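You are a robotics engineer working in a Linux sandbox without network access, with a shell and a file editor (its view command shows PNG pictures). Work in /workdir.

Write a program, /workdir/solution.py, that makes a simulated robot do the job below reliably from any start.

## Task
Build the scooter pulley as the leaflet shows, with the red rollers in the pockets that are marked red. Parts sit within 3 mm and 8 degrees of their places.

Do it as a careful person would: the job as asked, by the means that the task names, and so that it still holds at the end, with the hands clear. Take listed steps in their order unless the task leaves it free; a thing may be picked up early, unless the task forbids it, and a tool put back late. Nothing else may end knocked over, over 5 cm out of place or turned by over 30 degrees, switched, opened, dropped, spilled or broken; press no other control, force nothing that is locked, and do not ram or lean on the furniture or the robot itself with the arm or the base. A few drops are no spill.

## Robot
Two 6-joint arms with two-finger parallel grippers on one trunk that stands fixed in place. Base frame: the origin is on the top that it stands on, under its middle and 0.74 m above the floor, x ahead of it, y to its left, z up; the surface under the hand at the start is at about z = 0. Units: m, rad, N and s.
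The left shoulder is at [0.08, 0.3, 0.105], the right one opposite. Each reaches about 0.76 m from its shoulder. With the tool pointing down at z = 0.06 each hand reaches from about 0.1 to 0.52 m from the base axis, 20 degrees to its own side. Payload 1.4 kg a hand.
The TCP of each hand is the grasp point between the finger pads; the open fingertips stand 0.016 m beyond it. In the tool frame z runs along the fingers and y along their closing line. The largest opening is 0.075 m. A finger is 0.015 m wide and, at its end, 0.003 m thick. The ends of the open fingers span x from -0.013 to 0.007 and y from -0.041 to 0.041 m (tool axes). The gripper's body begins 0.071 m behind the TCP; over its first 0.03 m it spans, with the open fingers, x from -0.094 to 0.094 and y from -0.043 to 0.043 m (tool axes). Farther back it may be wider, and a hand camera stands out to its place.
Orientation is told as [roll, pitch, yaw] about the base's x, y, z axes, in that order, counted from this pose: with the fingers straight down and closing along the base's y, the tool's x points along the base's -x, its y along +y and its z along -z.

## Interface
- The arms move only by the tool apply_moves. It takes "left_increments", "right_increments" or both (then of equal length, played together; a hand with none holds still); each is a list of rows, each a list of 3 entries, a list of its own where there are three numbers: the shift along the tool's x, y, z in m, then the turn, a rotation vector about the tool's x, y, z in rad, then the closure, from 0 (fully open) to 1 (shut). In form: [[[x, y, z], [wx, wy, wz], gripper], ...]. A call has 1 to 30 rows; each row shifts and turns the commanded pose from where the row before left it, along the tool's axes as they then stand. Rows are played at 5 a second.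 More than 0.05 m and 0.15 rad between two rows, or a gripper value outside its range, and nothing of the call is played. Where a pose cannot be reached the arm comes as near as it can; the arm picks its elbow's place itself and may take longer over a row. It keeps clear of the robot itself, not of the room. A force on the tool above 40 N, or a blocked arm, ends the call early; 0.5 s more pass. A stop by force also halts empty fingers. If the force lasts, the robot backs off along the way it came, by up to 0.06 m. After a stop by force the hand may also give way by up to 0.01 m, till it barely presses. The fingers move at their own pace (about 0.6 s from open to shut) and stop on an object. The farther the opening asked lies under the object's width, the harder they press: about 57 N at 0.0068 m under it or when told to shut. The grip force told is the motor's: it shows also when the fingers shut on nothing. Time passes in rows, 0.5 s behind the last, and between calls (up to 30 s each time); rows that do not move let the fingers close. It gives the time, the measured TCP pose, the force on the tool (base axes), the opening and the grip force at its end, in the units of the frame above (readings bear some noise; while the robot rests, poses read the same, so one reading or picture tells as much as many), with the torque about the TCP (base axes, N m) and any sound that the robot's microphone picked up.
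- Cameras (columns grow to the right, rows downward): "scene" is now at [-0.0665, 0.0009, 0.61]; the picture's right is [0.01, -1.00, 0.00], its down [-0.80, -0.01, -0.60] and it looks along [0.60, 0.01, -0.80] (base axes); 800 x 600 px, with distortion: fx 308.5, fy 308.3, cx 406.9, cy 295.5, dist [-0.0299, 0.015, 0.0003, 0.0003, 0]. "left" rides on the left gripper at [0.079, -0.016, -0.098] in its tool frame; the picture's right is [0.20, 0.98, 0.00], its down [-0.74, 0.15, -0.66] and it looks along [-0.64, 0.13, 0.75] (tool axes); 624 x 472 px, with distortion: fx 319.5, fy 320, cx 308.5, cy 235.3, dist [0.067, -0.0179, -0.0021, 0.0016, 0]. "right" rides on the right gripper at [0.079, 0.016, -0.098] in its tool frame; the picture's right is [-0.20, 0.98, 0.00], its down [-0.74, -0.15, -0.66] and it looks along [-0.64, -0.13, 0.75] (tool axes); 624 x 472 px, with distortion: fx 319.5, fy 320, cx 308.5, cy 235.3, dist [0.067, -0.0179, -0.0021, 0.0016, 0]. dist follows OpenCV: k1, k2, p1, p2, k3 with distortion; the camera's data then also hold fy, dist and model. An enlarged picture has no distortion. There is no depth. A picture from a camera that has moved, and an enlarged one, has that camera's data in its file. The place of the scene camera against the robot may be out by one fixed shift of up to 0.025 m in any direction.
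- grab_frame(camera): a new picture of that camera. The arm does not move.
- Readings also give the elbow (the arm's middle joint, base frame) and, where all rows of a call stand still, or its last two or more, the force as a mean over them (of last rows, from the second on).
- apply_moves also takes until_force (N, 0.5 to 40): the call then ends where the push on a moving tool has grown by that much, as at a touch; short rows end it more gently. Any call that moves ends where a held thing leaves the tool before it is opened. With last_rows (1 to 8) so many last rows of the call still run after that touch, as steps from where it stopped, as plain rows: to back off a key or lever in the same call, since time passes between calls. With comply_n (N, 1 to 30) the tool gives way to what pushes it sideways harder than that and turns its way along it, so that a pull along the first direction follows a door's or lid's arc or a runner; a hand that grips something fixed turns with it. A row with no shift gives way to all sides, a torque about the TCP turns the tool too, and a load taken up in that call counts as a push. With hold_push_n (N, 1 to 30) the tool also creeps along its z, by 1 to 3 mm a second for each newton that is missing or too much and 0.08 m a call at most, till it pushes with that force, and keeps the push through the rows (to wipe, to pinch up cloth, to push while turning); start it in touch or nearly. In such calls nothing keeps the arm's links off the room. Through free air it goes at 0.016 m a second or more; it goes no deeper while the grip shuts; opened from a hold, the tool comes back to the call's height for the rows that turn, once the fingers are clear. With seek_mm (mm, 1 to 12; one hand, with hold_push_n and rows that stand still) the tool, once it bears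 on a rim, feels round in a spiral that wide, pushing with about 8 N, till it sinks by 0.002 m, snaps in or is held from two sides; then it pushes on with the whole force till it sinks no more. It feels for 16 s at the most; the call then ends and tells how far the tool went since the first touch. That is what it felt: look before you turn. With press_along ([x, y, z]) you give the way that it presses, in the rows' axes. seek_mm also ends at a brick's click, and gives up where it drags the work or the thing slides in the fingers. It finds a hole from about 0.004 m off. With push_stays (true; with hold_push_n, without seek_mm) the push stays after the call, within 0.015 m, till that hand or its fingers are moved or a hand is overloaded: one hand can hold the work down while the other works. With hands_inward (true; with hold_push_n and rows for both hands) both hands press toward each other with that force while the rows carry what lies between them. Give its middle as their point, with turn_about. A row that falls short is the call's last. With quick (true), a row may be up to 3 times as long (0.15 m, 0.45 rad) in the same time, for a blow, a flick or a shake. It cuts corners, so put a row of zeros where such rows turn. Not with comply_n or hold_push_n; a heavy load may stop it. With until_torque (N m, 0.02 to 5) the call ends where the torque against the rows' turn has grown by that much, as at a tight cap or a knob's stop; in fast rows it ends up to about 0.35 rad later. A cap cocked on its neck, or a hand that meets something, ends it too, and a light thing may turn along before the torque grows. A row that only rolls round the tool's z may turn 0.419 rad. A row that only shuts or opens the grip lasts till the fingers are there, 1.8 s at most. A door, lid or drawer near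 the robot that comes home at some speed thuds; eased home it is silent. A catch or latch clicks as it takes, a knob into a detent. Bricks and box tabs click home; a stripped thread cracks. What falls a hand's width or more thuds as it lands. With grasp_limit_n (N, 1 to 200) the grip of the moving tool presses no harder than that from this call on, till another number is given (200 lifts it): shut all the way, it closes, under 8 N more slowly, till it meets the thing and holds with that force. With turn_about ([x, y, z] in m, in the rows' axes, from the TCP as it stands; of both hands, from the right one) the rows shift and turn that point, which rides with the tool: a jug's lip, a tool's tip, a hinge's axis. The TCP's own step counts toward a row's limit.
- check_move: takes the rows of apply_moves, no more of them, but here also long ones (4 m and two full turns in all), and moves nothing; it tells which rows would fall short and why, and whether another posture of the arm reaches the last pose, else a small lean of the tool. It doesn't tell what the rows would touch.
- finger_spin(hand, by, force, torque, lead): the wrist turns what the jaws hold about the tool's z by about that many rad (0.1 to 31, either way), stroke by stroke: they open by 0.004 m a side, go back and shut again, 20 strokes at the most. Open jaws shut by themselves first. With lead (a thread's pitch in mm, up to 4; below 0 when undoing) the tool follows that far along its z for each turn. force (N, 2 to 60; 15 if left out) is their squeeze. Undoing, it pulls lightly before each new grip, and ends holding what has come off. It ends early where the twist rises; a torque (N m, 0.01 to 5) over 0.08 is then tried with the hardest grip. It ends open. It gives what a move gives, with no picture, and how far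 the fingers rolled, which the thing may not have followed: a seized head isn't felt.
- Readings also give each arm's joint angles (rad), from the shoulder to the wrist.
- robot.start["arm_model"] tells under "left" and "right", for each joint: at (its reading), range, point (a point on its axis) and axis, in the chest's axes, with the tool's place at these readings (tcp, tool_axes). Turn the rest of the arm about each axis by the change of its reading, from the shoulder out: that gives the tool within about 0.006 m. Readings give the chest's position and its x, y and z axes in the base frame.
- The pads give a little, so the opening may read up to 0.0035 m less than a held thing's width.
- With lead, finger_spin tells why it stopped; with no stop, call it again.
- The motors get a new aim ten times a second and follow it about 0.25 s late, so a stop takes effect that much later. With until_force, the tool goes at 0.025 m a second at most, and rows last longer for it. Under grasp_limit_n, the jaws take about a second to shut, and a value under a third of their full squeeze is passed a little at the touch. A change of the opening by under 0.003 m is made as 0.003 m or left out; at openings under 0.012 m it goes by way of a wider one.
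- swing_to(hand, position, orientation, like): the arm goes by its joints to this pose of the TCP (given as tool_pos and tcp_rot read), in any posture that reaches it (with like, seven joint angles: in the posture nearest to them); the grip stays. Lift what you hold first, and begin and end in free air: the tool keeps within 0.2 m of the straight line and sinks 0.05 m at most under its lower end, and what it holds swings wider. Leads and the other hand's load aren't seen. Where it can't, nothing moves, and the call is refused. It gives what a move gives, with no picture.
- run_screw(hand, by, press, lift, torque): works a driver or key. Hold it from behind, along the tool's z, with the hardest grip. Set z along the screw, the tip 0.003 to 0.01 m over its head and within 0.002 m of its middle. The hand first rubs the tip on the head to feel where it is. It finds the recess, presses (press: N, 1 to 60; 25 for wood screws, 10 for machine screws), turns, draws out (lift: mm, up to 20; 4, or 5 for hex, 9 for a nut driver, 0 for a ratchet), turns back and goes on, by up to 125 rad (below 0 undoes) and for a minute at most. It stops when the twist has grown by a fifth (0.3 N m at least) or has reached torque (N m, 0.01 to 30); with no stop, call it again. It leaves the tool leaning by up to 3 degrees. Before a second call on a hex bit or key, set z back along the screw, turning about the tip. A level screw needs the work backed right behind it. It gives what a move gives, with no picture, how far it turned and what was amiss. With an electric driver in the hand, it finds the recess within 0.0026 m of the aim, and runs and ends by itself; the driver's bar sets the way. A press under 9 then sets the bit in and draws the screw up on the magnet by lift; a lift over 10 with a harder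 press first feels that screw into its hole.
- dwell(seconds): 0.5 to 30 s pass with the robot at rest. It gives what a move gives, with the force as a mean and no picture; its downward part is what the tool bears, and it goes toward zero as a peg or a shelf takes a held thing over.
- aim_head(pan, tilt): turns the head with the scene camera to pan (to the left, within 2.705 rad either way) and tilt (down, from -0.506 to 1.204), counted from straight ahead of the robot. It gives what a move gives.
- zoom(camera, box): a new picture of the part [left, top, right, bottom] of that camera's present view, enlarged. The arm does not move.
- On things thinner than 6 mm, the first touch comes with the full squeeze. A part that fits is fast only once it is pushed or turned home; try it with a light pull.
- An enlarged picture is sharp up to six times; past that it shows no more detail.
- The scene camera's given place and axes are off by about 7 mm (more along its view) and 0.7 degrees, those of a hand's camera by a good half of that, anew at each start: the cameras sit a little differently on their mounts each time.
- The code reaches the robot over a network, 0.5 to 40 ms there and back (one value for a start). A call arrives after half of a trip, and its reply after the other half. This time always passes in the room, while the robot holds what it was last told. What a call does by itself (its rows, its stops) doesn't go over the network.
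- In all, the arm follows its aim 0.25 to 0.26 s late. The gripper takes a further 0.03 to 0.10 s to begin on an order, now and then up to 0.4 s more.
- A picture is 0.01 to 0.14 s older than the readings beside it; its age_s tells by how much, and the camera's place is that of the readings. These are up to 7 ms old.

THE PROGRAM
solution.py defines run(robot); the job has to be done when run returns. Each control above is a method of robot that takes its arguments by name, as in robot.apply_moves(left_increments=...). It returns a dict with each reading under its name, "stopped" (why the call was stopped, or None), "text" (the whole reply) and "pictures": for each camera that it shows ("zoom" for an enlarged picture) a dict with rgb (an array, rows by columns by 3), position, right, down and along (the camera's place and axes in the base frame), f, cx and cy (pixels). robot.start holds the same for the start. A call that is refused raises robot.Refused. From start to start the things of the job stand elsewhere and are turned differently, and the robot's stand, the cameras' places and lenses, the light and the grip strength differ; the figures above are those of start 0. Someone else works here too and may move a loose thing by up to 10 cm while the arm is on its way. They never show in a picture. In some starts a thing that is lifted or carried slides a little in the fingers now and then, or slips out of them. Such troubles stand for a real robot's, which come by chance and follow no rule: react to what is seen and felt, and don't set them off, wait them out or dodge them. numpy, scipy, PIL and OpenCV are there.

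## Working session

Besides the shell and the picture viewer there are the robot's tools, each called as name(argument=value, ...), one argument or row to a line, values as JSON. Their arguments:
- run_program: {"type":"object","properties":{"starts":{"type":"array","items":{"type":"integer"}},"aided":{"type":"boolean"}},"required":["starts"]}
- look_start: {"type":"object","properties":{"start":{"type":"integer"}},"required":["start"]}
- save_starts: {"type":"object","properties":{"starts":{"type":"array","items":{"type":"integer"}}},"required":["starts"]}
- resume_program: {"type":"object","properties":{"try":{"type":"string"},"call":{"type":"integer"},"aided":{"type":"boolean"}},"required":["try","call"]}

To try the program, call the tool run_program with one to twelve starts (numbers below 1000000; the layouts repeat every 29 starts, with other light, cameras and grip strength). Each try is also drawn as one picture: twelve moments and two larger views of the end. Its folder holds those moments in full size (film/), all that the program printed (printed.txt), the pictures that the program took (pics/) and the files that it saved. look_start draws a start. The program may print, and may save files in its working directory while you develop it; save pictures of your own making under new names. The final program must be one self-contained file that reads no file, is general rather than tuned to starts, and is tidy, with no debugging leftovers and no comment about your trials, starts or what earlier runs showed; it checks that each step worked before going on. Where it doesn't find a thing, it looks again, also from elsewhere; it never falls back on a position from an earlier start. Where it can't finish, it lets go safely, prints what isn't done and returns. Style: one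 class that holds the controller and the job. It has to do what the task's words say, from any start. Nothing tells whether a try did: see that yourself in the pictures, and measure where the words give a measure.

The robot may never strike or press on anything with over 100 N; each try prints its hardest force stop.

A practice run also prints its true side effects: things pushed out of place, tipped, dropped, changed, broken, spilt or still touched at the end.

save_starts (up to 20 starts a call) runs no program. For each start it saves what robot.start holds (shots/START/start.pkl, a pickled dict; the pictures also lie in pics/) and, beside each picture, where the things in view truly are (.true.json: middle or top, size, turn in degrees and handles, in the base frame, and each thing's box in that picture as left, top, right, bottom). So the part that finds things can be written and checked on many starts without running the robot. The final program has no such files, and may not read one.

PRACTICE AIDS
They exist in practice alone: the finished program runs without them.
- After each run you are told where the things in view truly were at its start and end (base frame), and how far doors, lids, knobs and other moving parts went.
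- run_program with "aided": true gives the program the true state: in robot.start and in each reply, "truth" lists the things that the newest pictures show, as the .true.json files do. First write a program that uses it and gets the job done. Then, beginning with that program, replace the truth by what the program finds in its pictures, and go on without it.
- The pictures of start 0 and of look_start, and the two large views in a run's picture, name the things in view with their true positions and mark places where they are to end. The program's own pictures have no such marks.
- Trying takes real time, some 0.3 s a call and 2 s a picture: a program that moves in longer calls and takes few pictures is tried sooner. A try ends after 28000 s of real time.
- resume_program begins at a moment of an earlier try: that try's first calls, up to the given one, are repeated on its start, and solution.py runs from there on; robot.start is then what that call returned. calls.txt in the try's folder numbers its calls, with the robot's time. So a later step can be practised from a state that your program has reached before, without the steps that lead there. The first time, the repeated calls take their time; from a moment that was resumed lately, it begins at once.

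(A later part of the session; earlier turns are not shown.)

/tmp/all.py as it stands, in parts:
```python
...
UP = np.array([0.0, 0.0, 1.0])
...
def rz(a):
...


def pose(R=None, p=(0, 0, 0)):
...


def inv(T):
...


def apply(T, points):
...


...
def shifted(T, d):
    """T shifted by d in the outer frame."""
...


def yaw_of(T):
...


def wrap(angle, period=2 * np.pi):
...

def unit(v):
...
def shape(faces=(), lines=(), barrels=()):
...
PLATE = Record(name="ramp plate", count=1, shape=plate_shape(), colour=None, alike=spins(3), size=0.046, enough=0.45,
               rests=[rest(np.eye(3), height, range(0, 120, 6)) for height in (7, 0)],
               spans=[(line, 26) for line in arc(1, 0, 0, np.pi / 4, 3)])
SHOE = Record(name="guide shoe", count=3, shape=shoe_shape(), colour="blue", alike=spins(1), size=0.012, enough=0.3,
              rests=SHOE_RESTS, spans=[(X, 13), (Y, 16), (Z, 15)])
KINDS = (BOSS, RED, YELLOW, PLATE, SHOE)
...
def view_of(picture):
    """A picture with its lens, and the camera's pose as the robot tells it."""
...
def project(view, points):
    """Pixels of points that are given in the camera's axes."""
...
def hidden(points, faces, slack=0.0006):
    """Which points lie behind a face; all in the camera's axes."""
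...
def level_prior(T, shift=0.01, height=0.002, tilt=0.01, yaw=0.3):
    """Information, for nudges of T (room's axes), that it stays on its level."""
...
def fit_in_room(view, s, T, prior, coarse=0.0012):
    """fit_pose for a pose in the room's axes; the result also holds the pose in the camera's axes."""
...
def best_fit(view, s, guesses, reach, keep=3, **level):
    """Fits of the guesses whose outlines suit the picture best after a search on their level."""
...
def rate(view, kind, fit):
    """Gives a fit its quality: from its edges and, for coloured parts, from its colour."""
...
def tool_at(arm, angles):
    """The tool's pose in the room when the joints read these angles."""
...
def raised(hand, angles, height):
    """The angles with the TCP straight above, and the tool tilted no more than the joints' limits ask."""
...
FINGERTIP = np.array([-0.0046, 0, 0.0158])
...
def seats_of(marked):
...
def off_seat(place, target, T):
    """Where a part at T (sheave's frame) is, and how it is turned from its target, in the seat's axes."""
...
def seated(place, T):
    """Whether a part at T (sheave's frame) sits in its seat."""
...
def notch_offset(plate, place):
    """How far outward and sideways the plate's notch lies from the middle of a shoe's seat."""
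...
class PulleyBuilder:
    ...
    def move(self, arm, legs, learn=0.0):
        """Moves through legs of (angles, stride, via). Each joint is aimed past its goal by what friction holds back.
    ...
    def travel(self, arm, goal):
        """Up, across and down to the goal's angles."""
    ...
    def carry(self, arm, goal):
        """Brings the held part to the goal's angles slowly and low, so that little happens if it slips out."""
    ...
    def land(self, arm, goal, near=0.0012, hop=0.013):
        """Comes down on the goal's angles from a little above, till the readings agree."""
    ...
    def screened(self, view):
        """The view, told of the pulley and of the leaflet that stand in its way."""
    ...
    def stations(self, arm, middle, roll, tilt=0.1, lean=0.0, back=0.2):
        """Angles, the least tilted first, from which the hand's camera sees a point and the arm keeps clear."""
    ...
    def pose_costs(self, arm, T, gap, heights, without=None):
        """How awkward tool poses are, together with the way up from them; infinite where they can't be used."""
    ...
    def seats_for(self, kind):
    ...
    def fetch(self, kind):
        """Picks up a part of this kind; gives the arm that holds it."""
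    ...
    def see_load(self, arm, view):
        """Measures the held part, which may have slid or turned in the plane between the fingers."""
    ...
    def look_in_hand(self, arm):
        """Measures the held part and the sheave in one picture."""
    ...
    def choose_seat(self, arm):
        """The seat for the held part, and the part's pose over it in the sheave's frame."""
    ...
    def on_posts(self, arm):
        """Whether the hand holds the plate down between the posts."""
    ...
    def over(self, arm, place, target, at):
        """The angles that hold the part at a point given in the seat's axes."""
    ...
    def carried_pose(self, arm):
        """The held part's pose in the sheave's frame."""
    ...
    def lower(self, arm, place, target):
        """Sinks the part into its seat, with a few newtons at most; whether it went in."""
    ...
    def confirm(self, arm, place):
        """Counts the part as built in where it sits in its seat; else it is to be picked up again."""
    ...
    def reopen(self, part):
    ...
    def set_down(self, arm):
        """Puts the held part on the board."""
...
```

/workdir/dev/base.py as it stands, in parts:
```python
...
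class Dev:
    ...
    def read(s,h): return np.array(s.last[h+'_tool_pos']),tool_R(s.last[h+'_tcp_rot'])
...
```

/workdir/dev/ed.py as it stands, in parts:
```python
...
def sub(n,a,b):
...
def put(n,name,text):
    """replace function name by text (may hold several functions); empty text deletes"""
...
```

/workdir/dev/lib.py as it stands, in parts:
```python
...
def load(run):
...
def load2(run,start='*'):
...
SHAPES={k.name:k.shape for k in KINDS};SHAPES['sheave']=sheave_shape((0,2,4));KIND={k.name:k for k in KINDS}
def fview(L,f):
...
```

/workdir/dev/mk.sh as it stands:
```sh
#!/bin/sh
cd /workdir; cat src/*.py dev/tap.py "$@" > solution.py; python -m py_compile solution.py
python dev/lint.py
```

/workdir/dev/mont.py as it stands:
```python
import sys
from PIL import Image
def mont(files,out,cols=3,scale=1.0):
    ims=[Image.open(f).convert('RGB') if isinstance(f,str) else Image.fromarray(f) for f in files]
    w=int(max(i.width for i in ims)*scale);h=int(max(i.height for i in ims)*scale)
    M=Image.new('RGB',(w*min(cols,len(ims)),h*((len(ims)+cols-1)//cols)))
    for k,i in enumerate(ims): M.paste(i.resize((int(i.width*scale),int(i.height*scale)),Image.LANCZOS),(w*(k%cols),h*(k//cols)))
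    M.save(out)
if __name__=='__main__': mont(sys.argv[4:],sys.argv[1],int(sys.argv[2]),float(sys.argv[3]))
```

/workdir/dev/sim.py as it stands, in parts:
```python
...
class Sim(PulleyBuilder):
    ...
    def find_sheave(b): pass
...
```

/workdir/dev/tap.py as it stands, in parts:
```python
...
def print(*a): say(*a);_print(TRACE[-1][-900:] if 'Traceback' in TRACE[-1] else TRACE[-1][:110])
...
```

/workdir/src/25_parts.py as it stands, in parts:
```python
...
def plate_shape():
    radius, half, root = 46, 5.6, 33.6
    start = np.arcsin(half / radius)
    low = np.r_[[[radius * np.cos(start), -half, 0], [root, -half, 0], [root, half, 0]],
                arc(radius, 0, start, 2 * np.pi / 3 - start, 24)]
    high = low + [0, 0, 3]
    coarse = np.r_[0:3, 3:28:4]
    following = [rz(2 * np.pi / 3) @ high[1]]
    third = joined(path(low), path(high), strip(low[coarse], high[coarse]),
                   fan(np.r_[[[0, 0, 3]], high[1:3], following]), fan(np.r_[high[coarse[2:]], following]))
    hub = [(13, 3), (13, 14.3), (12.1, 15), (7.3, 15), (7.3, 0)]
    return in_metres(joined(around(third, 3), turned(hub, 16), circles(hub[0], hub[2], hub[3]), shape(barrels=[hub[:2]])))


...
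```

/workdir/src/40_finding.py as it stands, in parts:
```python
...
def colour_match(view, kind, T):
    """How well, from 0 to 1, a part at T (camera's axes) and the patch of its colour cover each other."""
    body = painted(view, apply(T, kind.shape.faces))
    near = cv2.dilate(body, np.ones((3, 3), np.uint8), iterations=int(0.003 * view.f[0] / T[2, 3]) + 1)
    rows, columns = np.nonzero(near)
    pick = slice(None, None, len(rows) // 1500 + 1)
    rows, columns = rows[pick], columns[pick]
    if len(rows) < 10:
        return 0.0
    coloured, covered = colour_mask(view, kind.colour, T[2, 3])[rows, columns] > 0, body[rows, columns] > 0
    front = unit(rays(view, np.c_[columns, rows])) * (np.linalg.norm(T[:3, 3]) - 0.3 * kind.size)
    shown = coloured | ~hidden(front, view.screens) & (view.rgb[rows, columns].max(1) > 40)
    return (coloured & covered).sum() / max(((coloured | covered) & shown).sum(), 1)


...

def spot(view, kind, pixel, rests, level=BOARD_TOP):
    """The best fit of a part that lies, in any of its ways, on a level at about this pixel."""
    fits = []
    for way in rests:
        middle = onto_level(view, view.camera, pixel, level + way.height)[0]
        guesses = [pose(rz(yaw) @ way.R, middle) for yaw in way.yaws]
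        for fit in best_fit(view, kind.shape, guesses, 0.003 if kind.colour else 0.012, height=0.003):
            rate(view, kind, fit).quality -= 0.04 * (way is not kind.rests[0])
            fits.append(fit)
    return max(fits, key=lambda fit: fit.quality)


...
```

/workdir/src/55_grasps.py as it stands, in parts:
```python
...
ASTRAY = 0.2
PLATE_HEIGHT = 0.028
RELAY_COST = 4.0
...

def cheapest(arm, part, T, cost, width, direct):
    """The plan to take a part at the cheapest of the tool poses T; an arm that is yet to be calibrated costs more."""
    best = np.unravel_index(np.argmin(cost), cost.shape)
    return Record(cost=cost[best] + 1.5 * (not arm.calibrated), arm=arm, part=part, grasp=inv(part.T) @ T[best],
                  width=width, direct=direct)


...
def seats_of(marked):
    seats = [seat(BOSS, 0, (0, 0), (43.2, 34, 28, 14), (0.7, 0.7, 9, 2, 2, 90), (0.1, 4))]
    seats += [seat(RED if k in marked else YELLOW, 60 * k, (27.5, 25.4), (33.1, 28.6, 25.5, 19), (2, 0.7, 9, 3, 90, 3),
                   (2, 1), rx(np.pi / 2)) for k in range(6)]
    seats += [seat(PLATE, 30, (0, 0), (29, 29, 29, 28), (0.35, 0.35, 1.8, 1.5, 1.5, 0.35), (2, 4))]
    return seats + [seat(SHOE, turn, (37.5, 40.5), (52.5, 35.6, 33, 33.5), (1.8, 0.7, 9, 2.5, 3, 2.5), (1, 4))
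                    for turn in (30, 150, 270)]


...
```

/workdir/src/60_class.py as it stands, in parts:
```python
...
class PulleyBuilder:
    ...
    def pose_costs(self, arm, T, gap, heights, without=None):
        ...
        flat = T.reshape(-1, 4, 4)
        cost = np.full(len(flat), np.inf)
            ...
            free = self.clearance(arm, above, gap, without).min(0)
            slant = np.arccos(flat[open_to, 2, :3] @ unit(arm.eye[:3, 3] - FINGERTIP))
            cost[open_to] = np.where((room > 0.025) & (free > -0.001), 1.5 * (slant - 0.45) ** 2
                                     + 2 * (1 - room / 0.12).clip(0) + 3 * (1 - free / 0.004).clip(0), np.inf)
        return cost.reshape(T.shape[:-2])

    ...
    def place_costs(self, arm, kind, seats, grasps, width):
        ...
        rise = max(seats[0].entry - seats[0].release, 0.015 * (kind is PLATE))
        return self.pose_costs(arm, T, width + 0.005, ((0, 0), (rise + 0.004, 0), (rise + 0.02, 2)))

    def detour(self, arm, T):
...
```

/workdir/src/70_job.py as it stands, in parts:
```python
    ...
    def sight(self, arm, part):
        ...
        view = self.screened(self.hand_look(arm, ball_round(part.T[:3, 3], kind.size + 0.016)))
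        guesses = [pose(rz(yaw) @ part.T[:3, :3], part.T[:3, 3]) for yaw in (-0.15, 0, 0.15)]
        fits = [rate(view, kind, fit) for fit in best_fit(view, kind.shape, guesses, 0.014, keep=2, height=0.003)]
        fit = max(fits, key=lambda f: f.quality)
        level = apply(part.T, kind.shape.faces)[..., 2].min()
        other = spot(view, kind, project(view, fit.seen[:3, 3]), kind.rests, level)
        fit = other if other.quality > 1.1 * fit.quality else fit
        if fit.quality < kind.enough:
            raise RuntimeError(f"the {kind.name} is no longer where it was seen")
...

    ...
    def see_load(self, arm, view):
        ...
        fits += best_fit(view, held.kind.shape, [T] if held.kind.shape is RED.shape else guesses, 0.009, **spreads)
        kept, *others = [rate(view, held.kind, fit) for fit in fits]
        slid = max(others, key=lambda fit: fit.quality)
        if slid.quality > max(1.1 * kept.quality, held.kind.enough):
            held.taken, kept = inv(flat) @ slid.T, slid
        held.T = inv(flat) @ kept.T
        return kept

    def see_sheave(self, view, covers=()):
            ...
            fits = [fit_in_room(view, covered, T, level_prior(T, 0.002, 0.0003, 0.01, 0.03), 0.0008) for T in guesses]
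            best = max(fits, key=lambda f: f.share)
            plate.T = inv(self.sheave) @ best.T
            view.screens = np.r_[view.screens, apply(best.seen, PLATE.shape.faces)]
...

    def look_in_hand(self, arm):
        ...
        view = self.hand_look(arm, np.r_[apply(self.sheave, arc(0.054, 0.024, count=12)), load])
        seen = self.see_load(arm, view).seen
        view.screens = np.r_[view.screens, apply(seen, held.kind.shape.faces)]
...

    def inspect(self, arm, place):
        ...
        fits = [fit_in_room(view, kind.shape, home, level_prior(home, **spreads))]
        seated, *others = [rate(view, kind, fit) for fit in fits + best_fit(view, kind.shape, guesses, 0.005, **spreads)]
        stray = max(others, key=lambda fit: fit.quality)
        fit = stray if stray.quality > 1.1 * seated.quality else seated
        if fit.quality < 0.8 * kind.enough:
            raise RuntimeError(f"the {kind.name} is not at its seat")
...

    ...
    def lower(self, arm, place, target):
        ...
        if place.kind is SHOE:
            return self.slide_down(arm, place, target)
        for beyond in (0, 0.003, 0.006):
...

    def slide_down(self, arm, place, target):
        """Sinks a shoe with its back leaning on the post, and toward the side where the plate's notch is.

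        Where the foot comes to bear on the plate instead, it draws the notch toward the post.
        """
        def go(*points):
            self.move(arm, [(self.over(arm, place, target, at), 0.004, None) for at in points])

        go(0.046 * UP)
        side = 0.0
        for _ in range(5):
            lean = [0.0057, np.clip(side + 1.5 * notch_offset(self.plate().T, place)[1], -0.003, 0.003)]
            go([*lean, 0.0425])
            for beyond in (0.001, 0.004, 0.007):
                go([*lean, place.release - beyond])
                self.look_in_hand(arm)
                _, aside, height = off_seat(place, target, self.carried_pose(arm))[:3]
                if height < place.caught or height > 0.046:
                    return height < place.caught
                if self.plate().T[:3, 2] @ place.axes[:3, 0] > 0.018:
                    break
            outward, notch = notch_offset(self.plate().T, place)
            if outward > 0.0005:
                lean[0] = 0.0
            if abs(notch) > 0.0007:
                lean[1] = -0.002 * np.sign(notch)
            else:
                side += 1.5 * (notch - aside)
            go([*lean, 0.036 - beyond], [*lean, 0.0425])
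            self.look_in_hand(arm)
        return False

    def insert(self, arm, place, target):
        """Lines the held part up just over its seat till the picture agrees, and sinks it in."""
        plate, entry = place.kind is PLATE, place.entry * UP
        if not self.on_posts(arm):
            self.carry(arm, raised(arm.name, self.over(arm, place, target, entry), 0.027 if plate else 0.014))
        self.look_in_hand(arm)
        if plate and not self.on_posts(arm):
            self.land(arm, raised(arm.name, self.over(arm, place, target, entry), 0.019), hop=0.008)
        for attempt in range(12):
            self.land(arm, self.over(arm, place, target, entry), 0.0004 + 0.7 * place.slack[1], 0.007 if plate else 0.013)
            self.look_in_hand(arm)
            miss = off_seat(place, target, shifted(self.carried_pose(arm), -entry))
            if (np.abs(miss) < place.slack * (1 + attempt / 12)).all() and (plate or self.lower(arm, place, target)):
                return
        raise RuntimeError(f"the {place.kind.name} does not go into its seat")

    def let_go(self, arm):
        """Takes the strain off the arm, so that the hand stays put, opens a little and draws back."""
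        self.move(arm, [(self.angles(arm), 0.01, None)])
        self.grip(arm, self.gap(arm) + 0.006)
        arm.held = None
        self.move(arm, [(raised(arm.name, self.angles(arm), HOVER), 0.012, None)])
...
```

```bash
cd /workdir && cat > dev/a11.py <<'E'
exec(open('dev/lib.py').read())
import re
rows=[]
seats=seats_of((0,2,4))
def scaled(s,k): return shape(s.faces*k,s.lines*k,[b*k for b in s.barrels])
for run,st in [(17,0),(17,2),(18,3),(18,4),(18,5),(18,9),(18,16)]:
    L,F=load2(run,st)
    S=[f for f in F if f['tag']=='seat'];see={f['call']:f for f in F if f['tag']=='see'};load={f['call']:f for f in F if f['tag']=='load'}
    shoes=[]
    for f in S:
        if f['name'] not in('ramp plate','guide shoe'): continue
        if f['name']=='guide shoe': shoes.append(inv(see[f['call']]['seen'])@f['seen'])
        nxt=[c for c in see if c>f['call']]
        if len(shoes)>=3 or not nxt or nxt[0] not in load or load[nxt[0]]['name']!='guide shoe': continue
        pair=[]
        for c in (f['call'],nxt[0],nxt[1]):
            g=see[c];v=fview(L,g);fing=v.screens[:28]
            if c in load: fing=np.r_[fing,apply(load[c]['seen'],SHOE.shape.faces)]
            pair.append((v.rgb,L[c]['r']['pictures']['zoom'],fing,g['seen'],list(shoes)))
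        rows.append((run,st,len(shoes),[(dict(p,rgb=cv2.imencode('.png',r)[1]),a,b,c) for r,p,a,b,c in pair]))
pickle.dump(rows,open('/tmp/pairs.pkl','wb'));print(len(rows))
E
python dev/a11.py
cat > dev/a12.py <<'E'
exec(open('dev/lib.py').read())
rows=pickle.load(open('/tmp/pairs.pkl','rb'));seats=seats_of((0,2,4));home=seats[7].home
np.set_printoptions(precision=2)
A=[];B=[];A2=[];B2=[]
for run,st,n,pair in rows:
    out=[];sh=[]
    for p,fing,seen,shoes in pair:
        v=view_of(dict(p,rgb=cv2.imdecode(p['rgb'],1)));v.camera=inv(seen)
        base=np.concatenate([fing,apply(seen,SHAPES['sheave'].faces)])
        v.screens=np.concatenate([base]+[apply(seen@T,SHOE.shape.faces) for T in shoes])
        fits=best_fit(v,PLATE.shape,[home@pose(rz(y)) for y in (0,-.035,.035)],0.002,shift=.003,height=.003,tilt=.03,yaw=.03)
        f=max(fits,key=lambda f:f.share);out.append((f.T[:3,3]*1e3,v.camera[:3,3]*1e3,np.degrees(wrap(yaw_of(f.T)-yaw_of(home))),f.share))
        v.screens=np.r_[base,apply(f.seen,PLATE.shape.faces)]
        sh.append([(fit_in_room(v,SHOE.shape,T,level_prior(T,.003,.003,.05,.05)).T[:3,3]*1e3) for T in shoes])
    print(run,st,n,' | '.join(f'{p} {y:.1f} c{c.round(0)} {s:.2f}' for p,c,y,s in out[::2]))
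    for k in (1,2):
        A.append(out[k][1]-out[0][1]);B.append(out[0][0]-out[k][0])
        for a,b in zip(sh[0],sh[k]): A2.append(A[-1]);B2.append(a-b)
for A,B in((A,B),(A2,B2)):
    A,B=np.ravel(A),np.ravel(B);e=A@B/(A@A);print('eps',e,'rms',B.std(),(B-e*A).std())
E
python dev/a12.py
```

```text
21
17 0 0 [ 0.42  0.14 27.36] -0.2 c[ 87.  10. 179.] 0.67 | [ 0.55 -0.15 27.55] -0.3 c[ 84.  69. 177.] 0.68
17 0 1 [ 0.39 -0.37 27.19] -0.1 c[ 85.  70. 187.] 0.58 | [ 1.04  0.08 27.94] -0.0 c[-15.  25. 176.] 0.73
17 0 2 [ 1.95  1.64 31.92] 1.0 c[ 68.  32. 192.] 0.51 | [ 0.67 -0.39 27.68] -0.5 c[-138.   57.  141.] 0.72
17 2 0 [ 0.06 -0.12 28.34] 0.2 c[ -3.  26. 212.] 0.76 | [-0.03 -0.15 27.98] 0.6 c[ 31.  -1. 176.] 0.78
17 2 1 [-0.02 -0.17 27.78] 0.8 c[ 28.   1. 185.] 0.80 | [-0.26 -0.41 27.62] 0.8 c[ 95.  74. 164.] 0.71
17 2 2 [ 1.16  2.1  29.21] -0.3 c[ 48.  66. 181.] 0.51 | [-0.02  0.03 27.54] 0.5 c[-15.  50. 158.] 0.71
18 3 0 [-0.28 -0.19 27.13] 0.3 c[ 37. -11. 201.] 0.75 | [ 0.17 -0.36 28.45] -0.1 c[ 15.   4. 180.] 0.82
18 3 1 [ 0.51 -0.41 28.5 ] -0.3 c[ 13.   7. 190.] 0.84 | [ 0.02 -0.62 27.76] 0.0 c[ 92.  71. 162.] 0.74
18 3 2 [-0.22 -0.86 27.48] -0.1 c[ 95.  73. 173.] 0.66 | [ 0.4 -0.7 27.5] 0.2 c[-13.  38. 161.] 0.76
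18 4 0 [-1.76  1.13 31.74] 0.5 c[-54.  40. 192.] 0.58 | [-0.52 -0.6  27.62] -0.2 c[-17.  26. 178.] 0.78
18 4 1 [-0.41 -0.57 27.52] 0.0 c[-19.  21. 189.] 0.80 | [-1.03 -0.89 27.44] 0.3 c[ 90.  73. 168.] 0.73
18 4 2 [-1.43 -1.21 26.89] 0.3 c[ 92.  75. 178.] 0.64 | [-0.13 -0.65 27.48] 0.2 c[-97.  36. 176.] 0.73
18 5 0 [-0.16  0.47 31.82] 0.1 c[ 26.  -0. 207.] 0.58 | [ 0.52 -0.18 27.51] 0.2 c[-92.  34. 170.] 0.62
18 5 1 [ 0.75 -0.25 27.41] 0.6 c[-96.  38. 181.] 0.54 | [-0.61 -0.58 27.68] 0.6 c[115.  84. 137.] 0.67
18 5 2 [-0.64 -0.7  27.59] -0.7 c[119.  86. 145.] 0.57 | [ 0.29 -0.66 27.85] -0.6 c[-14.  85. 108.] 0.57
18 9 0 [ 0.23 -0.13 27.58] 0.3 c[-48.  67. 178.] 0.69 | [ 0.08  0.15 27.98] 0.2 c[-16.  38. 166.] 0.75
18 9 1 [ 0.04  0.15 27.87] 0.2 c[-15.  33. 178.] 0.76 | [-0.45 -0.04 27.36] 0.3 c[ 79.  63. 173.] 0.70
18 9 2 [-0.48 -0.4  27.03] 0.1 c[ 81.  65. 186.] 0.71 | [ 0.53  0.02 27.68] 0.1 c[-93.  36. 174.] 0.73
18 16 0 [-2.39 -0.22 30.89] 0.1 c[-70.   6. 181.] 0.52 | [ 0.07 -0.43 27.66] 0.1 c[-109.   79.  142.] 0.67
18 16 1 [ 0.38 -0.62 27.59] -0.9 c[-113.   82.  152.] 0.61 | [-1.43 -0.51 27.86] -0.7 c[144.  68. 103.] 0.78
18 16 2 [-2.4  -0.83 27.81] -1.3 c[146.  68. 115.] 0.76 | [-1.47 -0.46 27.9 ] -1.7 c[ 13.  43. 156.] 0.72
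eps 0.00324860575888117 rms 1.2557934315053672 1.2243141388456844
eps 0.007372501245290626 rms 1.4350430192702242 1.2957834011526663
```

```bash
cd /workdir && python - <<'E'
import re
s=open('dev/a12.py').read()
s=s.replace("    print(run,st,n,","    0 and print(run,st,n,").replace("height=.003,tilt=.03,yaw=.03)","height=.001,tilt=.03,yaw=.03)+[fit_in_room(v,PLATE.shape,home,level_prior(home,.003,.001,.03,.03),.0008)];fits=[f for f in fits if abs(f.T[2,3]-.0277)<.0011] or fits")
s=s[:s.index('for A,B in(')]+'''
for A,B in((A,B),(A2,B2)):
    A,B=np.array(A),np.array(B)
    r=least_squares(lambda e:(B-e*A).ravel(),[0.005],loss='cauchy',f_scale=.2);print('eps',r.x*1e3,np.median(abs(B),0),np.median(abs(B-r.x*A),0))
for name in('boss','red roller','yellow roller','ramp plate','guide shoe'):
  R=[]
  for run,st in [(17,0),(17,2),(18,3),(18,4),(18,5),(18,9),(18,16)]:
    F=FF.setdefault((run,st),None) or load2(run,st)[1];FF[run,st]=F=[{k:v for k,v in f.items() if k!='screens'} for f in F if f['tag']!='rate']
    see={f['call']:f for f in F if f['tag']=='see'}
    for f in F:
        if f['tag']=='seat' and f['name']==name:
            into=inv(see[f['call']]['seen']);p=(into@f['seen'])[:3,3];c=into[:3,3]
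            pl=min([s for s in seats if s.kind.name[-4:]==name[-4:]],key=lambda s:np.linalg.norm(s.home[:3,3]-p))
            R.append([pl.axes[:3,:3].T@(p+e*c-pl.home[:3,3])*1e3 for e in (0,.003,.006,.009)])
  R=np.array(R);print(name,len(R));print(np.c_[np.median(R,0),R.std(0)])
'''
open('dev/a12.py','w').write('FF={}\n'+s)
E
python dev/a12.py
```

```text
eps [6.] [0.51 0.23 0.26] [0.09 0.06 0.3 ]
eps [5.54] [0.87 0.38 1.12] [0.54 0.32 1.16]
boss 7
[[-0.04  0.09  0.84  0.09  0.14  0.52]
 [ 0.12  0.01  1.4   0.1   0.1   0.52]
 [ 0.3  -0.03  1.98  0.15  0.16  0.51]
 [ 0.45 -0.13  2.56  0.2   0.27  0.51]]
red roller 21
[[ 0.12  0.04  0.02  0.36  0.24  0.33]
 [ 0.26  0.01  0.53  0.44  0.23  0.33]
 [ 0.3   0.    1.03  0.6   0.23  0.33]
 [ 0.59 -0.02  1.54  0.79  0.24  0.33]]
yellow roller 21
[[-0.05 -0.    0.07  0.55  0.38  0.71]
 [-0.03  0.05  0.59  0.48  0.36  0.7 ]
 [ 0.15  0.02  1.1   0.51  0.34  0.7 ]
 [ 0.06  0.01  1.62  0.63  0.33  0.7 ]]
ramp plate 9
[[-0.18 -0.02 -0.43  0.3   0.23  0.35]
 [ 0.02  0.01  0.13  0.36  0.2   0.37]
 [ 0.06  0.    0.71  0.45  0.24  0.39]
 [ 0.09  0.06  1.29  0.56  0.32  0.41]]
guide shoe 32
[[-0.21 -0.04  0.27  0.47  0.31  0.58]
 [-0.06 -0.08  0.77  0.43  0.27  0.59]
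 [ 0.27 -0.06  1.31  0.51  0.3   0.61]
 [ 0.43 -0.04  1.85  0.68  0.38  0.63]]
```

```bash
cd /workdir && cp -r src bak/src_018 && PYTHONPATH=dev python - <<'E'
from ed import *
sub(25,"radius, half, root = 46, 5.6, 33.6","radius, half, root = 45.73, 5.57, 33.4")
sub(25,"hub = [(13, 3), (13, 14.3), (12.1, 15), (7.3, 15), (7.3, 0)]","hub = [(12.92, 3), (12.92, 14.2), (12.03, 14.9), (7.26, 14.9), (7.26, 0)]")
sub(55,"PLATE_HEIGHT = 0.028","PLATE_HEIGHT = 0.0285")
sub(55,"(29, 29, 29, 28)","(29.5, 29.5, 29.5, 28.5)")
sub(55,"(52.5, 35.6, 33, 33.5)","(52.5, 35.6, 33, 33.8)")
sub(55,'''def cheapest(''','''def slant(arm, T):
    """How far from straight down the hand's camera looks at the fingertips, for tool poses T."""
    return np.arccos(T[..., 2, :3] @ unit(arm.eye[:3, 3] - FINGERTIP))


def cheapest(''')
sub(60,'''            slant = np.arccos(flat[open_to, 2, :3] @ unit(arm.eye[:3, 3] - FINGERTIP))
            cost[open_to] = np.where((room > 0.025) & (free > -0.001), 1.5 * (slant - 0.45) ** 2
''','''            cost[open_to] = np.where((room > 0.025) & (free > -0.001), 1.5 * (slant(arm, flat[open_to]) - 0.45) ** 2
''')
sub(60,'''        return self.pose_costs(arm, T, width + 0.005, ((0, 0), (rise + 0.004, 0), (rise + 0.02, 2)))
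''','''        cost = self.pose_costs(arm, T, width + 0.005, ((0, 0), (rise + 0.004, 0), (rise + 0.02, 2)))
        return cost + (kind is SHOE) * 80 * (slant(arm, T) - 0.9).clip(0) ** 2
''')
sub(40,'''    shown = coloured | ~hidden(front, view.screens) & (view.rgb[rows, columns].max(1) > 40)
''','''    rgb = view.rgb[rows, columns] + 10.0
    coloured |= covered & (kind is SHOE) & (rgb[:, 2] > 1.1 * rgb[:, 0])
    shown = coloured | ~hidden(front, view.screens) & (rgb.max(1) > 50)
''')
sub(70,'''        guesses = [pose(rz(yaw) @ part.T[:3, :3], part.T[:3, 3]) for yaw in (-0.15, 0, 0.15)]
        fits = [rate(view, kind, fit) for fit in best_fit(view, kind.shape, guesses, 0.014, keep=2, height=0.003)]
        fit = max(fits, key=lambda f: f.quality)
        level = apply(part.T, kind.shape.faces)[..., 2].min()
        other = spot(view, kind, project(view, fit.seen[:3, 3]), kind.rests, level)
        fit = other if other.quality > 1.1 * fit.quality else fit
''','''        guesses = [pose(rz(yaw) @ part.T[:3, :3], part.T[:3, 3]) for yaw in (0, -0.15, 0.15)]
        fit = favourite([rate(view, kind, *best_fit(view, kind.shape, [T], 0.014, height=0.003)) for T in guesses], 1.03)
        level = apply(part.T, kind.shape.faces)[..., 2].min()
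        fit = favourite([fit, spot(view, kind, project(view, fit.seen[:3, 3]), kind.rests, level)])
''')
sub(40,'''def spot(''','''def favourite(fits, lead=1.1):
    """The first of the fits, unless another is better by that factor."""
    best = max(fits, key=lambda fit: fit.quality)
    return best if best.quality > lead * fits[0].quality else fits[0]


def spot(''')
sub(70,'''        kept, *others = [rate(view, held.kind, fit) for fit in fits]
        slid = max(others, key=lambda fit: fit.quality)
        if slid.quality > max(1.1 * kept.quality, held.kind.enough):
            held.taken, kept = inv(flat) @ slid.T, slid
''','''        kept, slid = fits[0], favourite([rate(view, held.kind, fit) for fit in fits])
        if slid is not kept and slid.quality > held.kind.enough:
            held.taken, kept = inv(flat) @ slid.T, slid
''')
sub(70,'''            best = max(fits, key=lambda f: f.share)
''','''            best = favourite([rate(view, PLATE, fit) for fit in fits], 1.02)
''')
sub(70,'''        seated, *others = [rate(view, kind, fit) for fit in fits + best_fit(view, kind.shape, guesses, 0.005, **spreads)]
        stray = max(others, key=lambda fit: fit.quality)
        fit = stray if stray.quality > 1.1 * seated.quality else seated
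''','''        fit = favourite([rate(view, kind, fit) for fit in fits + best_fit(view, kind.shape, guesses, 0.005, **spreads)])
''')
sub(70,"seen = self.see_load(arm, view).seen","seen = self.see_load(arm, self.screened(view)).seen")
put(70,'slide_down','''
    def slide_down(self, arm, place, target):
        """Sinks a shoe with its back leaning on the post.

        It also leans toward the plate's notch, more so each time that its foot comes to bear on the plate:
        that turns the post to the notch. A plate that lies too far out is drawn back with the foot.
        """
        def go(*points):
            self.move(arm, [(self.over(arm, place, target, at), 0.004, None) for at in points])

        go(0.046 * UP)
        notch = notch_offset(self.plate().T, place)[1]
        side = notch + np.clip(0.8 * notch, -0.001, 0.001)
        for attempt in range(5):
            lean = [0.0057 + 0.0003 * attempt, np.clip(side, -0.004, 0.004)]
            go([*lean, 0.0425])
            for beyond in (0.001, 0.004, 0.007):
                go([*lean, place.release - beyond])
                self.look_in_hand(arm)
                _, aside, height = off_seat(place, target, self.carried_pose(arm))[:3]
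                if height < place.caught or height > 0.046:
                    return height < place.caught
                if self.plate().T[:3, 2] @ place.axes[:3, 0] > 0.018:
                    break
            outward, notch = notch_offset(self.plate().T, place)
            side += np.clip(1.2 * (notch - aside), -0.0009, 0.0009)
            if outward > 0.0005:
                lean[0] = 0.0005
            go([*lean, 0.036 - beyond], [*lean, 0.0425])
        return False
''')
put(70,'insert','''
    def insert(self, arm, place, target):
        """Lines the held part up just over its seat till the picture agrees, and sinks it in; whether that worked."""
        plate, entry, pushes = place.kind is PLATE, place.entry * UP, 0
        if not self.on_posts(arm):
            self.carry(arm, raised(arm.name, self.over(arm, place, target, entry), 0.027 if plate else 0.014))
        self.look_in_hand(arm)
        if plate and not self.on_posts(arm):
            self.land(arm, raised(arm.name, self.over(arm, place, target, entry), 0.019), hop=0.008)
        for attempt in range(14):
            self.land(arm, self.over(arm, place, target, entry), 0.0004 + 0.7 * place.slack[1], 0.007 if plate else 0.013)
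            self.look_in_hand(arm)
            miss = off_seat(place, target, shifted(self.carried_pose(arm), -entry))
            if (np.abs(miss) < place.slack * (1 + attempt / 10)).all():
                if plate or self.lower(arm, place, target):
                    return True
                pushes += 1
            if pushes == (2 if place.kind is SHOE else 5):
                break
        return False
''')
E
python dev/ed.py advance; for r in 17 18; do python dev/stat.py $r; done
```

```text
    def advance(self):
        """Fits the next part."""
        kind = next(kind for kind in KINDS if self.seats_for(kind))
        arm = next((arm for arm in self.arms if arm.held), None) or self.fetch(kind)
        place, target = self.choose_seat(arm)
        if place is None:
            self.set_down(arm)
            return
        self.insert(arm, place, target)
        self.let_go(arm)
        self.confirm(arm, place)

017_start0  bo:... re:... re:.... re:... ye:... ye:... ye:.. ra:... gu0.4:..v gu0.5:....F..vvvv ra:...... gu2.1:..vF.vF..vF.vF.vF.vF.vF.vF.vF.vF.vFS....v
017_start2  bo:...S re:..FS re:.. re:..S re*: re:... ye:.. ye:... ye:... ra:...... gu0.4:...v gu0.6:...v ra:.... gu*4.9: gu0.9:...vvvv
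017_start3  bo:...S re:... re:.. re:... ye:.. ye:S ye:..SSSSSSS
018_start16  boR:..... reR:.. reR:... reR:... yeR:x... yeR:.. yeR:.. raR:.. guR0.8:...v guR3.9:..vvv guR0.8:...vvvvvvvvvvF..vvv
018_start3  bo:... re:... re:... re:.. ye:.. ye:.. ye:.... ra:... gu0.5:...vv gu0.8:..v gu*4.6: gu0.6:...vvvvvvvvvvF.vvvvvvvvvvF.vvvvv
018_start4 S bo:.. re:... re:.. re:.. ye:... ye:.. ye:.. ra:.. gu0.5:...vs gu0.2:..v gu0.6:...v
018_start5  bo:.. re:xxx... re:.. re:... ye:x.. ye:.. ye:... ra:x... gu0.4:..v gu1.1:..vv gu2.1:..vvvvvvvvvvF..vvvvvvvvvvF.vvvvvsvvvsvvF.svvvsvvvsvvvsvF.svvvsvvvsvvvsvF.svvvsvvvsvvvsvF.s.vvsvvvsvvvsvvF.svvvsvvvsvvvsvF.svvvsvvvsvvvsvF.svvvsvvvsvvvsvFS.s...svvvsvvvsvvvsvF.s.vvsvvvsvvvsvvF.svvvsvvvsvvvsvF.svvvsvvvsvvvsvF.s.vvsvvvsvvvsvvF.svvv
018_start6  bo:.. re:.. re:.. re:.. ye:.. ye:.. ye:... ra:... gu0.0:..v gu0.3:..v gu0.4:S gu*11.:SSSSS
018_start9  bo:.. re:.. re:... re:.. ye:... ye:... ye:.. ra:.... gu0.1:..v gu0.4:...vsvv gu0.7:..vvv
```

```bash
cd /workdir && PYTHONPATH=dev python - <<'E'
from ed import *
sub(70,'''                break
        return False

    def let_go''','''                break
        return self.on_posts(arm)

    def let_go''')
put(70,'advance','''
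    def advance(self):
        """Fits the next part. One that doesn't go in is set down; if it is a shoe, the plate is lined up anew."""
        kind = next(kind for kind in KINDS if self.seats_for(kind))
        arm = next((arm for arm in self.arms if arm.held), None) or self.fetch(kind)
        place, target = self.choose_seat(arm)
        if place is None:
            self.set_down(arm)
        elif self.insert(arm, place, target):
            self.let_go(arm)
            self.confirm(arm, place)
        else:
            print(f"Setback: the {place.kind.name} does not go into its seat")
            self.set_down(arm)
            if place.kind is SHOE:
                self.reopen(self.plate())
''')
E
dev/mk.sh && timeout 500 python dev/sim.py 0 1 5 16 2>&1 | tail -8
```

```text
    ~~~~~~~~~~~^^^^^
  File "/tmp/all.py", line 1671, in engage
    self.calibrate(arm)
    ~~~~~~~~~~~~~~^^^^^
  File "/workdir/dev/sim.py", line 51, in calibrate
    for q in b.stations(arm): b.travel(arm,q);n+=1
             ~~~~~~~~~~^^^^^
TypeError: PulleyBuilder.stations() missing 2 required positional arguments: 'middle' and 'roll'
```

```bash
cd /workdir && cat dev/sim.py
```

```text
# kinematic stand-in: tests planning only.  sim.py <mode> <repeats> [starts]
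exec(open('/workdir/dev/lib.py').read())
import time
class Fake:
    class Refused(Exception): pass
    def __init__(s,st): s.start=st;s.s=dict(st);s.C={h:told_pose(st,h) for h in SIDE};s.s['text']='';s.s['stopped']=None;s.b=None;s.worst=1
    def put(s,h,T):
        q,room=inverse(h,T)
        if room<-.02 or (q<LOWEST).any() or (q>HIGHEST).any(): s.s['text']='out of reach';s.C[h]=forward(h,told_angles(s.s,h));return False
        s.C[h]=T;s.s[h+'_joint angles']=as_told(q,h);return True
    def apply_moves(s,**kw):
        (k,rows),=kw.items();h=k.split('_')[0];s.s=dict(s.s,text='');arm=s.b.arms[h=='right'];Q=[]
        for a,w,c in rows:
            assert np.linalg.norm(a)<.05 and np.linalg.norm(w)<.15,(a,w)
            if not s.put(h,nudge(s.C[h],np.r_[a,w])): break
            Q.append(told_angles(s.s,h))
        s.s[h+'_finger_gap']=s.b.w-.001 if c==1 else .075*(1-c)
        if Q: s.worst=min(s.worst,s.b.clearance(arm,np.array(Q),s.s[h+'_finger_gap'],s.b.part).min())
        return s.s
    def swing_to(s,hand,position,orientation,like): s.put(hand,pose(Rotation.from_euler('xyz',orientation).as_matrix()@TOOL[:3,:3],position));return s.s
class Sim(PulleyBuilder):
    part=None;w=0
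    def setup(b,things,rng,mode):
        g=lambda n:[pose(rz(np.radians(t['yaw'])),t['centre']) for t in things if n in t['name']]
        b.board=levelled(g('board')[0],BOARD_TOP)@pose(rz(0));b.sheave=b.board@pose(None,[0,-.02,0]);b.leaflet=levelled((g('leaflet')+[b.board@pose(None,[0,.255,0])])[0],0)
        b.sheave=b.sheave@pose(rz(np.radians(SY)))
        b.open_seats=seats_of((0,2,4));B=b.board
        b.lying=[Record(kind=k,T=B@pose(ry(np.pi/2),[s*x,-.085,.009])) for k,s in((RED,1),(YELLOW,-1)) for x in(.125,.18,.235)]
        b.lying+=[Record(kind=PLATE,T=B@pose(rz(np.radians(SY+30)),[-.235,.035,.007]))]+[Record(kind=BOSS,T=levelled(T,.029)) for T in g('boss')]+[Record(kind=SHOE,T=levelled(T,.0225)) for T in g('shoe')]
        for k in KINDS:
            while b.missing(k)>0: b.lying.append(Record(kind=k,T=B@pose(None,[rng.uniform(0,.3),.08,k.rests[0].height])))
        for p in b.lying:
            if mode and (p.kind is not PLATE or mode==1):
                for _ in range(100):
                    way=p.kind.rests[0] if mode==1 else rng.choice(p.kind.rests);a=rng.uniform(0,7)
                    T=pose(rz(rng.uniform(0,7))@way.R,np.r_[p.T[:2,3]+rng.uniform(.03,.1)*np.array([np.cos(a),np.sin(a)]),BOARD_TOP+way.height*(p.kind is not PLATE)]);P=b.pillars(p)
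                    if on_board(B,T[:3,3],-p.kind.size) and (np.linalg.norm(P[:,:2]-T[:2,3],axis=1)-P[:,3]).min()>p.kind.size+.01: p.T=T;break
        for a in b.arms: a.lag=np.full(6,1e-4)
        b.log=[]
    def find_sheave(b): pass
    def survey(b): b.park_both()
    def sight(b,*a): pass
    def look_in_hand(b,*a): pass
    def see_load(b,*a): pass
    def hand_look(b,*a): pass
    def final_check(b,*a): pass
    def inspect(b,arm,place): return place.home
    def calibrate(b,arm):
        b.set_gap(arm,.075);n=0
        if hasattr(b,'stations'):
            for q in b.stations(arm): b.travel(arm,q);n+=1
        arm.calibrated=True;b.log.append(f'cal{n}')
    def let_go(b,arm):
        b.part=b.lying[-1] if b.lying else None;super().let_go(arm)
    def skim(b,arm,*a):
        w=super().skim(arm,*a)
        b.log.append('X' if w is None else f"h{np.median((tool_at(arm,w)@arm.held.T)[:,2,3])*1e3-15:.0f}");return w
    def pick(b,plan):
        b.part=plan.part;b.w=plan.width;b.log.append(f"{plan.part.kind.name[:2]}{'R' if plan.arm.name=='right' else ''}{'' if plan.direct else '*'}{plan.cost:.1f}");super().pick(plan)
SY=float(os.environ.get('SY',0))
if __name__=='__main__':
  mode=int(sys.argv[1]);_p=print
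  for s in map(int,sys.argv[3:] or range(20)):
    for rep in range(int(sys.argv[2])):
        st,things=shot(s);r=Fake(st);b=Sim(r);r.b=b;b.setup(things,np.random.default_rng(rep+100*s),mode);t=time.time()
        def print(*a):
            m=' '.join(map(str,a))[:60]
            if m not in b.log and 'built' not in m and 'Not done' not in m: b.log.append(m)
        b.build();_p(s,f'{time.time()-t:.0f}s clr{r.worst*1e3:.0f}',*b.log,flush=True)
```

```bash
cd /workdir && python - <<'E'
s=open('dev/sim.py').read()
a=s.index("        if hasattr(b,'stations')");b=s.index("        arm.calibrated=True")
s=s[:a]+"        for q in b.stations(arm,apply(b.sheave,.02*UP),0)[:1]: b.travel(arm,q);n+=1\n"+s[b:]
s=s.replace("""b.log.append('X' if w is None else f"h{np.median((tool_at(arm,w)@arm.held.T)[:,2,3])*1e3-15:.0f}");return w""","b.log+=['X']*(w is None and b.log[-1]!='X');return w").replace("def find_sheave(b): pass","def find_sheave(b): return True")
open('dev/sim.py','w').write(s)
E
(python dev/sim.py 0 1 > /tmp/sim0.txt 2>&1 &) ; sleep 100; cat /tmp/sim0.txt
```

```text
0 13s clr1 cal1 bo0.6 re0.6 re0.5 re1.2 ye0.5 ye0.5 ye1.1 ra0.4 gu0.4 gu1.1 cal1 guR1.2
1 14s clr1 cal1 boR0.5 reR1.4 reR2.2 X reR*4.5 reR*4.0 reR*4.1 reR*4.2 reR*4.1 reR*4.1 reR*4.1 Stopped: a part does not stay in its seat
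2 13s clr-14 cal1 bo0.3 re0.5 re0.5 re1.1 ye0.6 ye1.0 ye1.3 ra0.9 X gu0.5 gu0.9 gu*5.5 gu1.2
3 13s clr-16 cal1 bo0.3 re0.4 re0.5 re1.1 ye0.5 ye0.7 ye1.2 ra0.7 gu0.5 gu0.8 gu*4.7 gu0.8 X
4 12s clr1 cal1 bo0.2 re0.4 re0.5 re1.1 ye0.5 ye0.5 ye1.1 ra0.3 gu0.5 gu0.4 gu0.6
5 12s clr-0 cal1 bo0.3 X re0.5 re0.5 re1.1 ye0.5 ye0.7 ye1.3 ra0.7 gu0.5 gu1.1 gu6.8
6 13s clr1 cal1 bo0.5 re0.2 re0.5 re1.1 ye0.5 ye0.5 ye1.1 ra0.3 gu0.2 gu0.6 gu0.7
```

```bash
cd /workdir && sed -i 's/(kind is SHOE) \* 80 \*/(kind is SHOE) * 150 */' src/60_class.py && dev/mk.sh && sleep 170; tail -13 /tmp/sim0.txt; python dev/sim.py 0 1 5
```

```text
7 13s clr0 cal1 bo0.3 re0.4 re0.5 re1.1 ye0.5 ye0.6 ye1.1 ra0.6 gu0.7 gu1.1 gu*5.0 gu0.1
8 14s clr0 cal1 bo0.3 re0.4 re0.5 re1.1 ye0.5 ye0.5 ye1.1 ra0.5 gu0.5 gu1.1 gu1.3 X
9 13s clr1 cal1 bo0.3 re0.1 re0.5 re1.1 ye0.5 ye0.5 ye1.1 ra0.3 gu0.3 gu0.5 gu0.7
10 13s clr1 cal1 bo0.2 re0.1 re0.5 re1.1 ye0.5 ye0.5 ye1.1 ra0.3 gu0.5 gu0.5 gu0.6
11 10s clr1 cal1 bo0.6 re0.6 re0.5 re1.1 ye0.5 ye0.5 ye1.1 ra0.5 gu0.5 gu0.6 gu0.8
12 11s clr0 cal1 bo0.3 re0.5 re0.5 re1.1 ye0.5 ye1.0 ye1.2 ra0.8 gu0.4 gu0.5 gu1.7
13 11s clr0 cal1 bo0.6 re0.7 re0.5 re1.1 ye0.6 ye0.9 ye1.5 ra1.9 gu0.6 gu1.7 gu*7.3 gu0.8
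14 11s clr0 cal1 bo0.3 re0.5 re0.5 re1.1 ye0.6 ye1.0 ye1.3 ra0.9 X gu0.5 gu0.5 gu1.2
15 10s clr1 cal1 bo0.6 re0.6 re0.5 re1.1 ye0.5 ye0.5 ye1.1 ra0.5 gu0.4 gu0.7 gu0.9
16 12s clr1 cal1 boR0.6 reR0.6 reR1.0 reR1.2 yeR0.6 yeR0.5 yeR1.1 raR0.3 guR0.5 guR1.6 guR*6.9 guR1.0
17 9s clr0 cal1 bo0.6 re0.6 re0.5 re1.1 ye0.6 ye1.2 ye1.4 ra1.5 X gu0.5 gu0.8 gu1.1
18 9s clr1 cal1 bo0.3 re0.4 re0.5 re1.1 ye0.5 ye0.6 ye1.1 ra0.5 gu0.2 gu0.5 gu*4.5 gu1.0
19 11s clr1 cal1 bo0.4 re0.2 re0.5 re1.1 ye0.5 ye0.5 ye1.1 ra0.3 gu0.5 gu0.7 gu*4.3 gu0.7
5 11s clr1 cal1 bo0.3 X re0.5 re0.5 re1.1 ye0.5 ye0.7 ye1.3 ra0.7 gu0.5 gu1.1 gu*6.9 gu0.9 X
```

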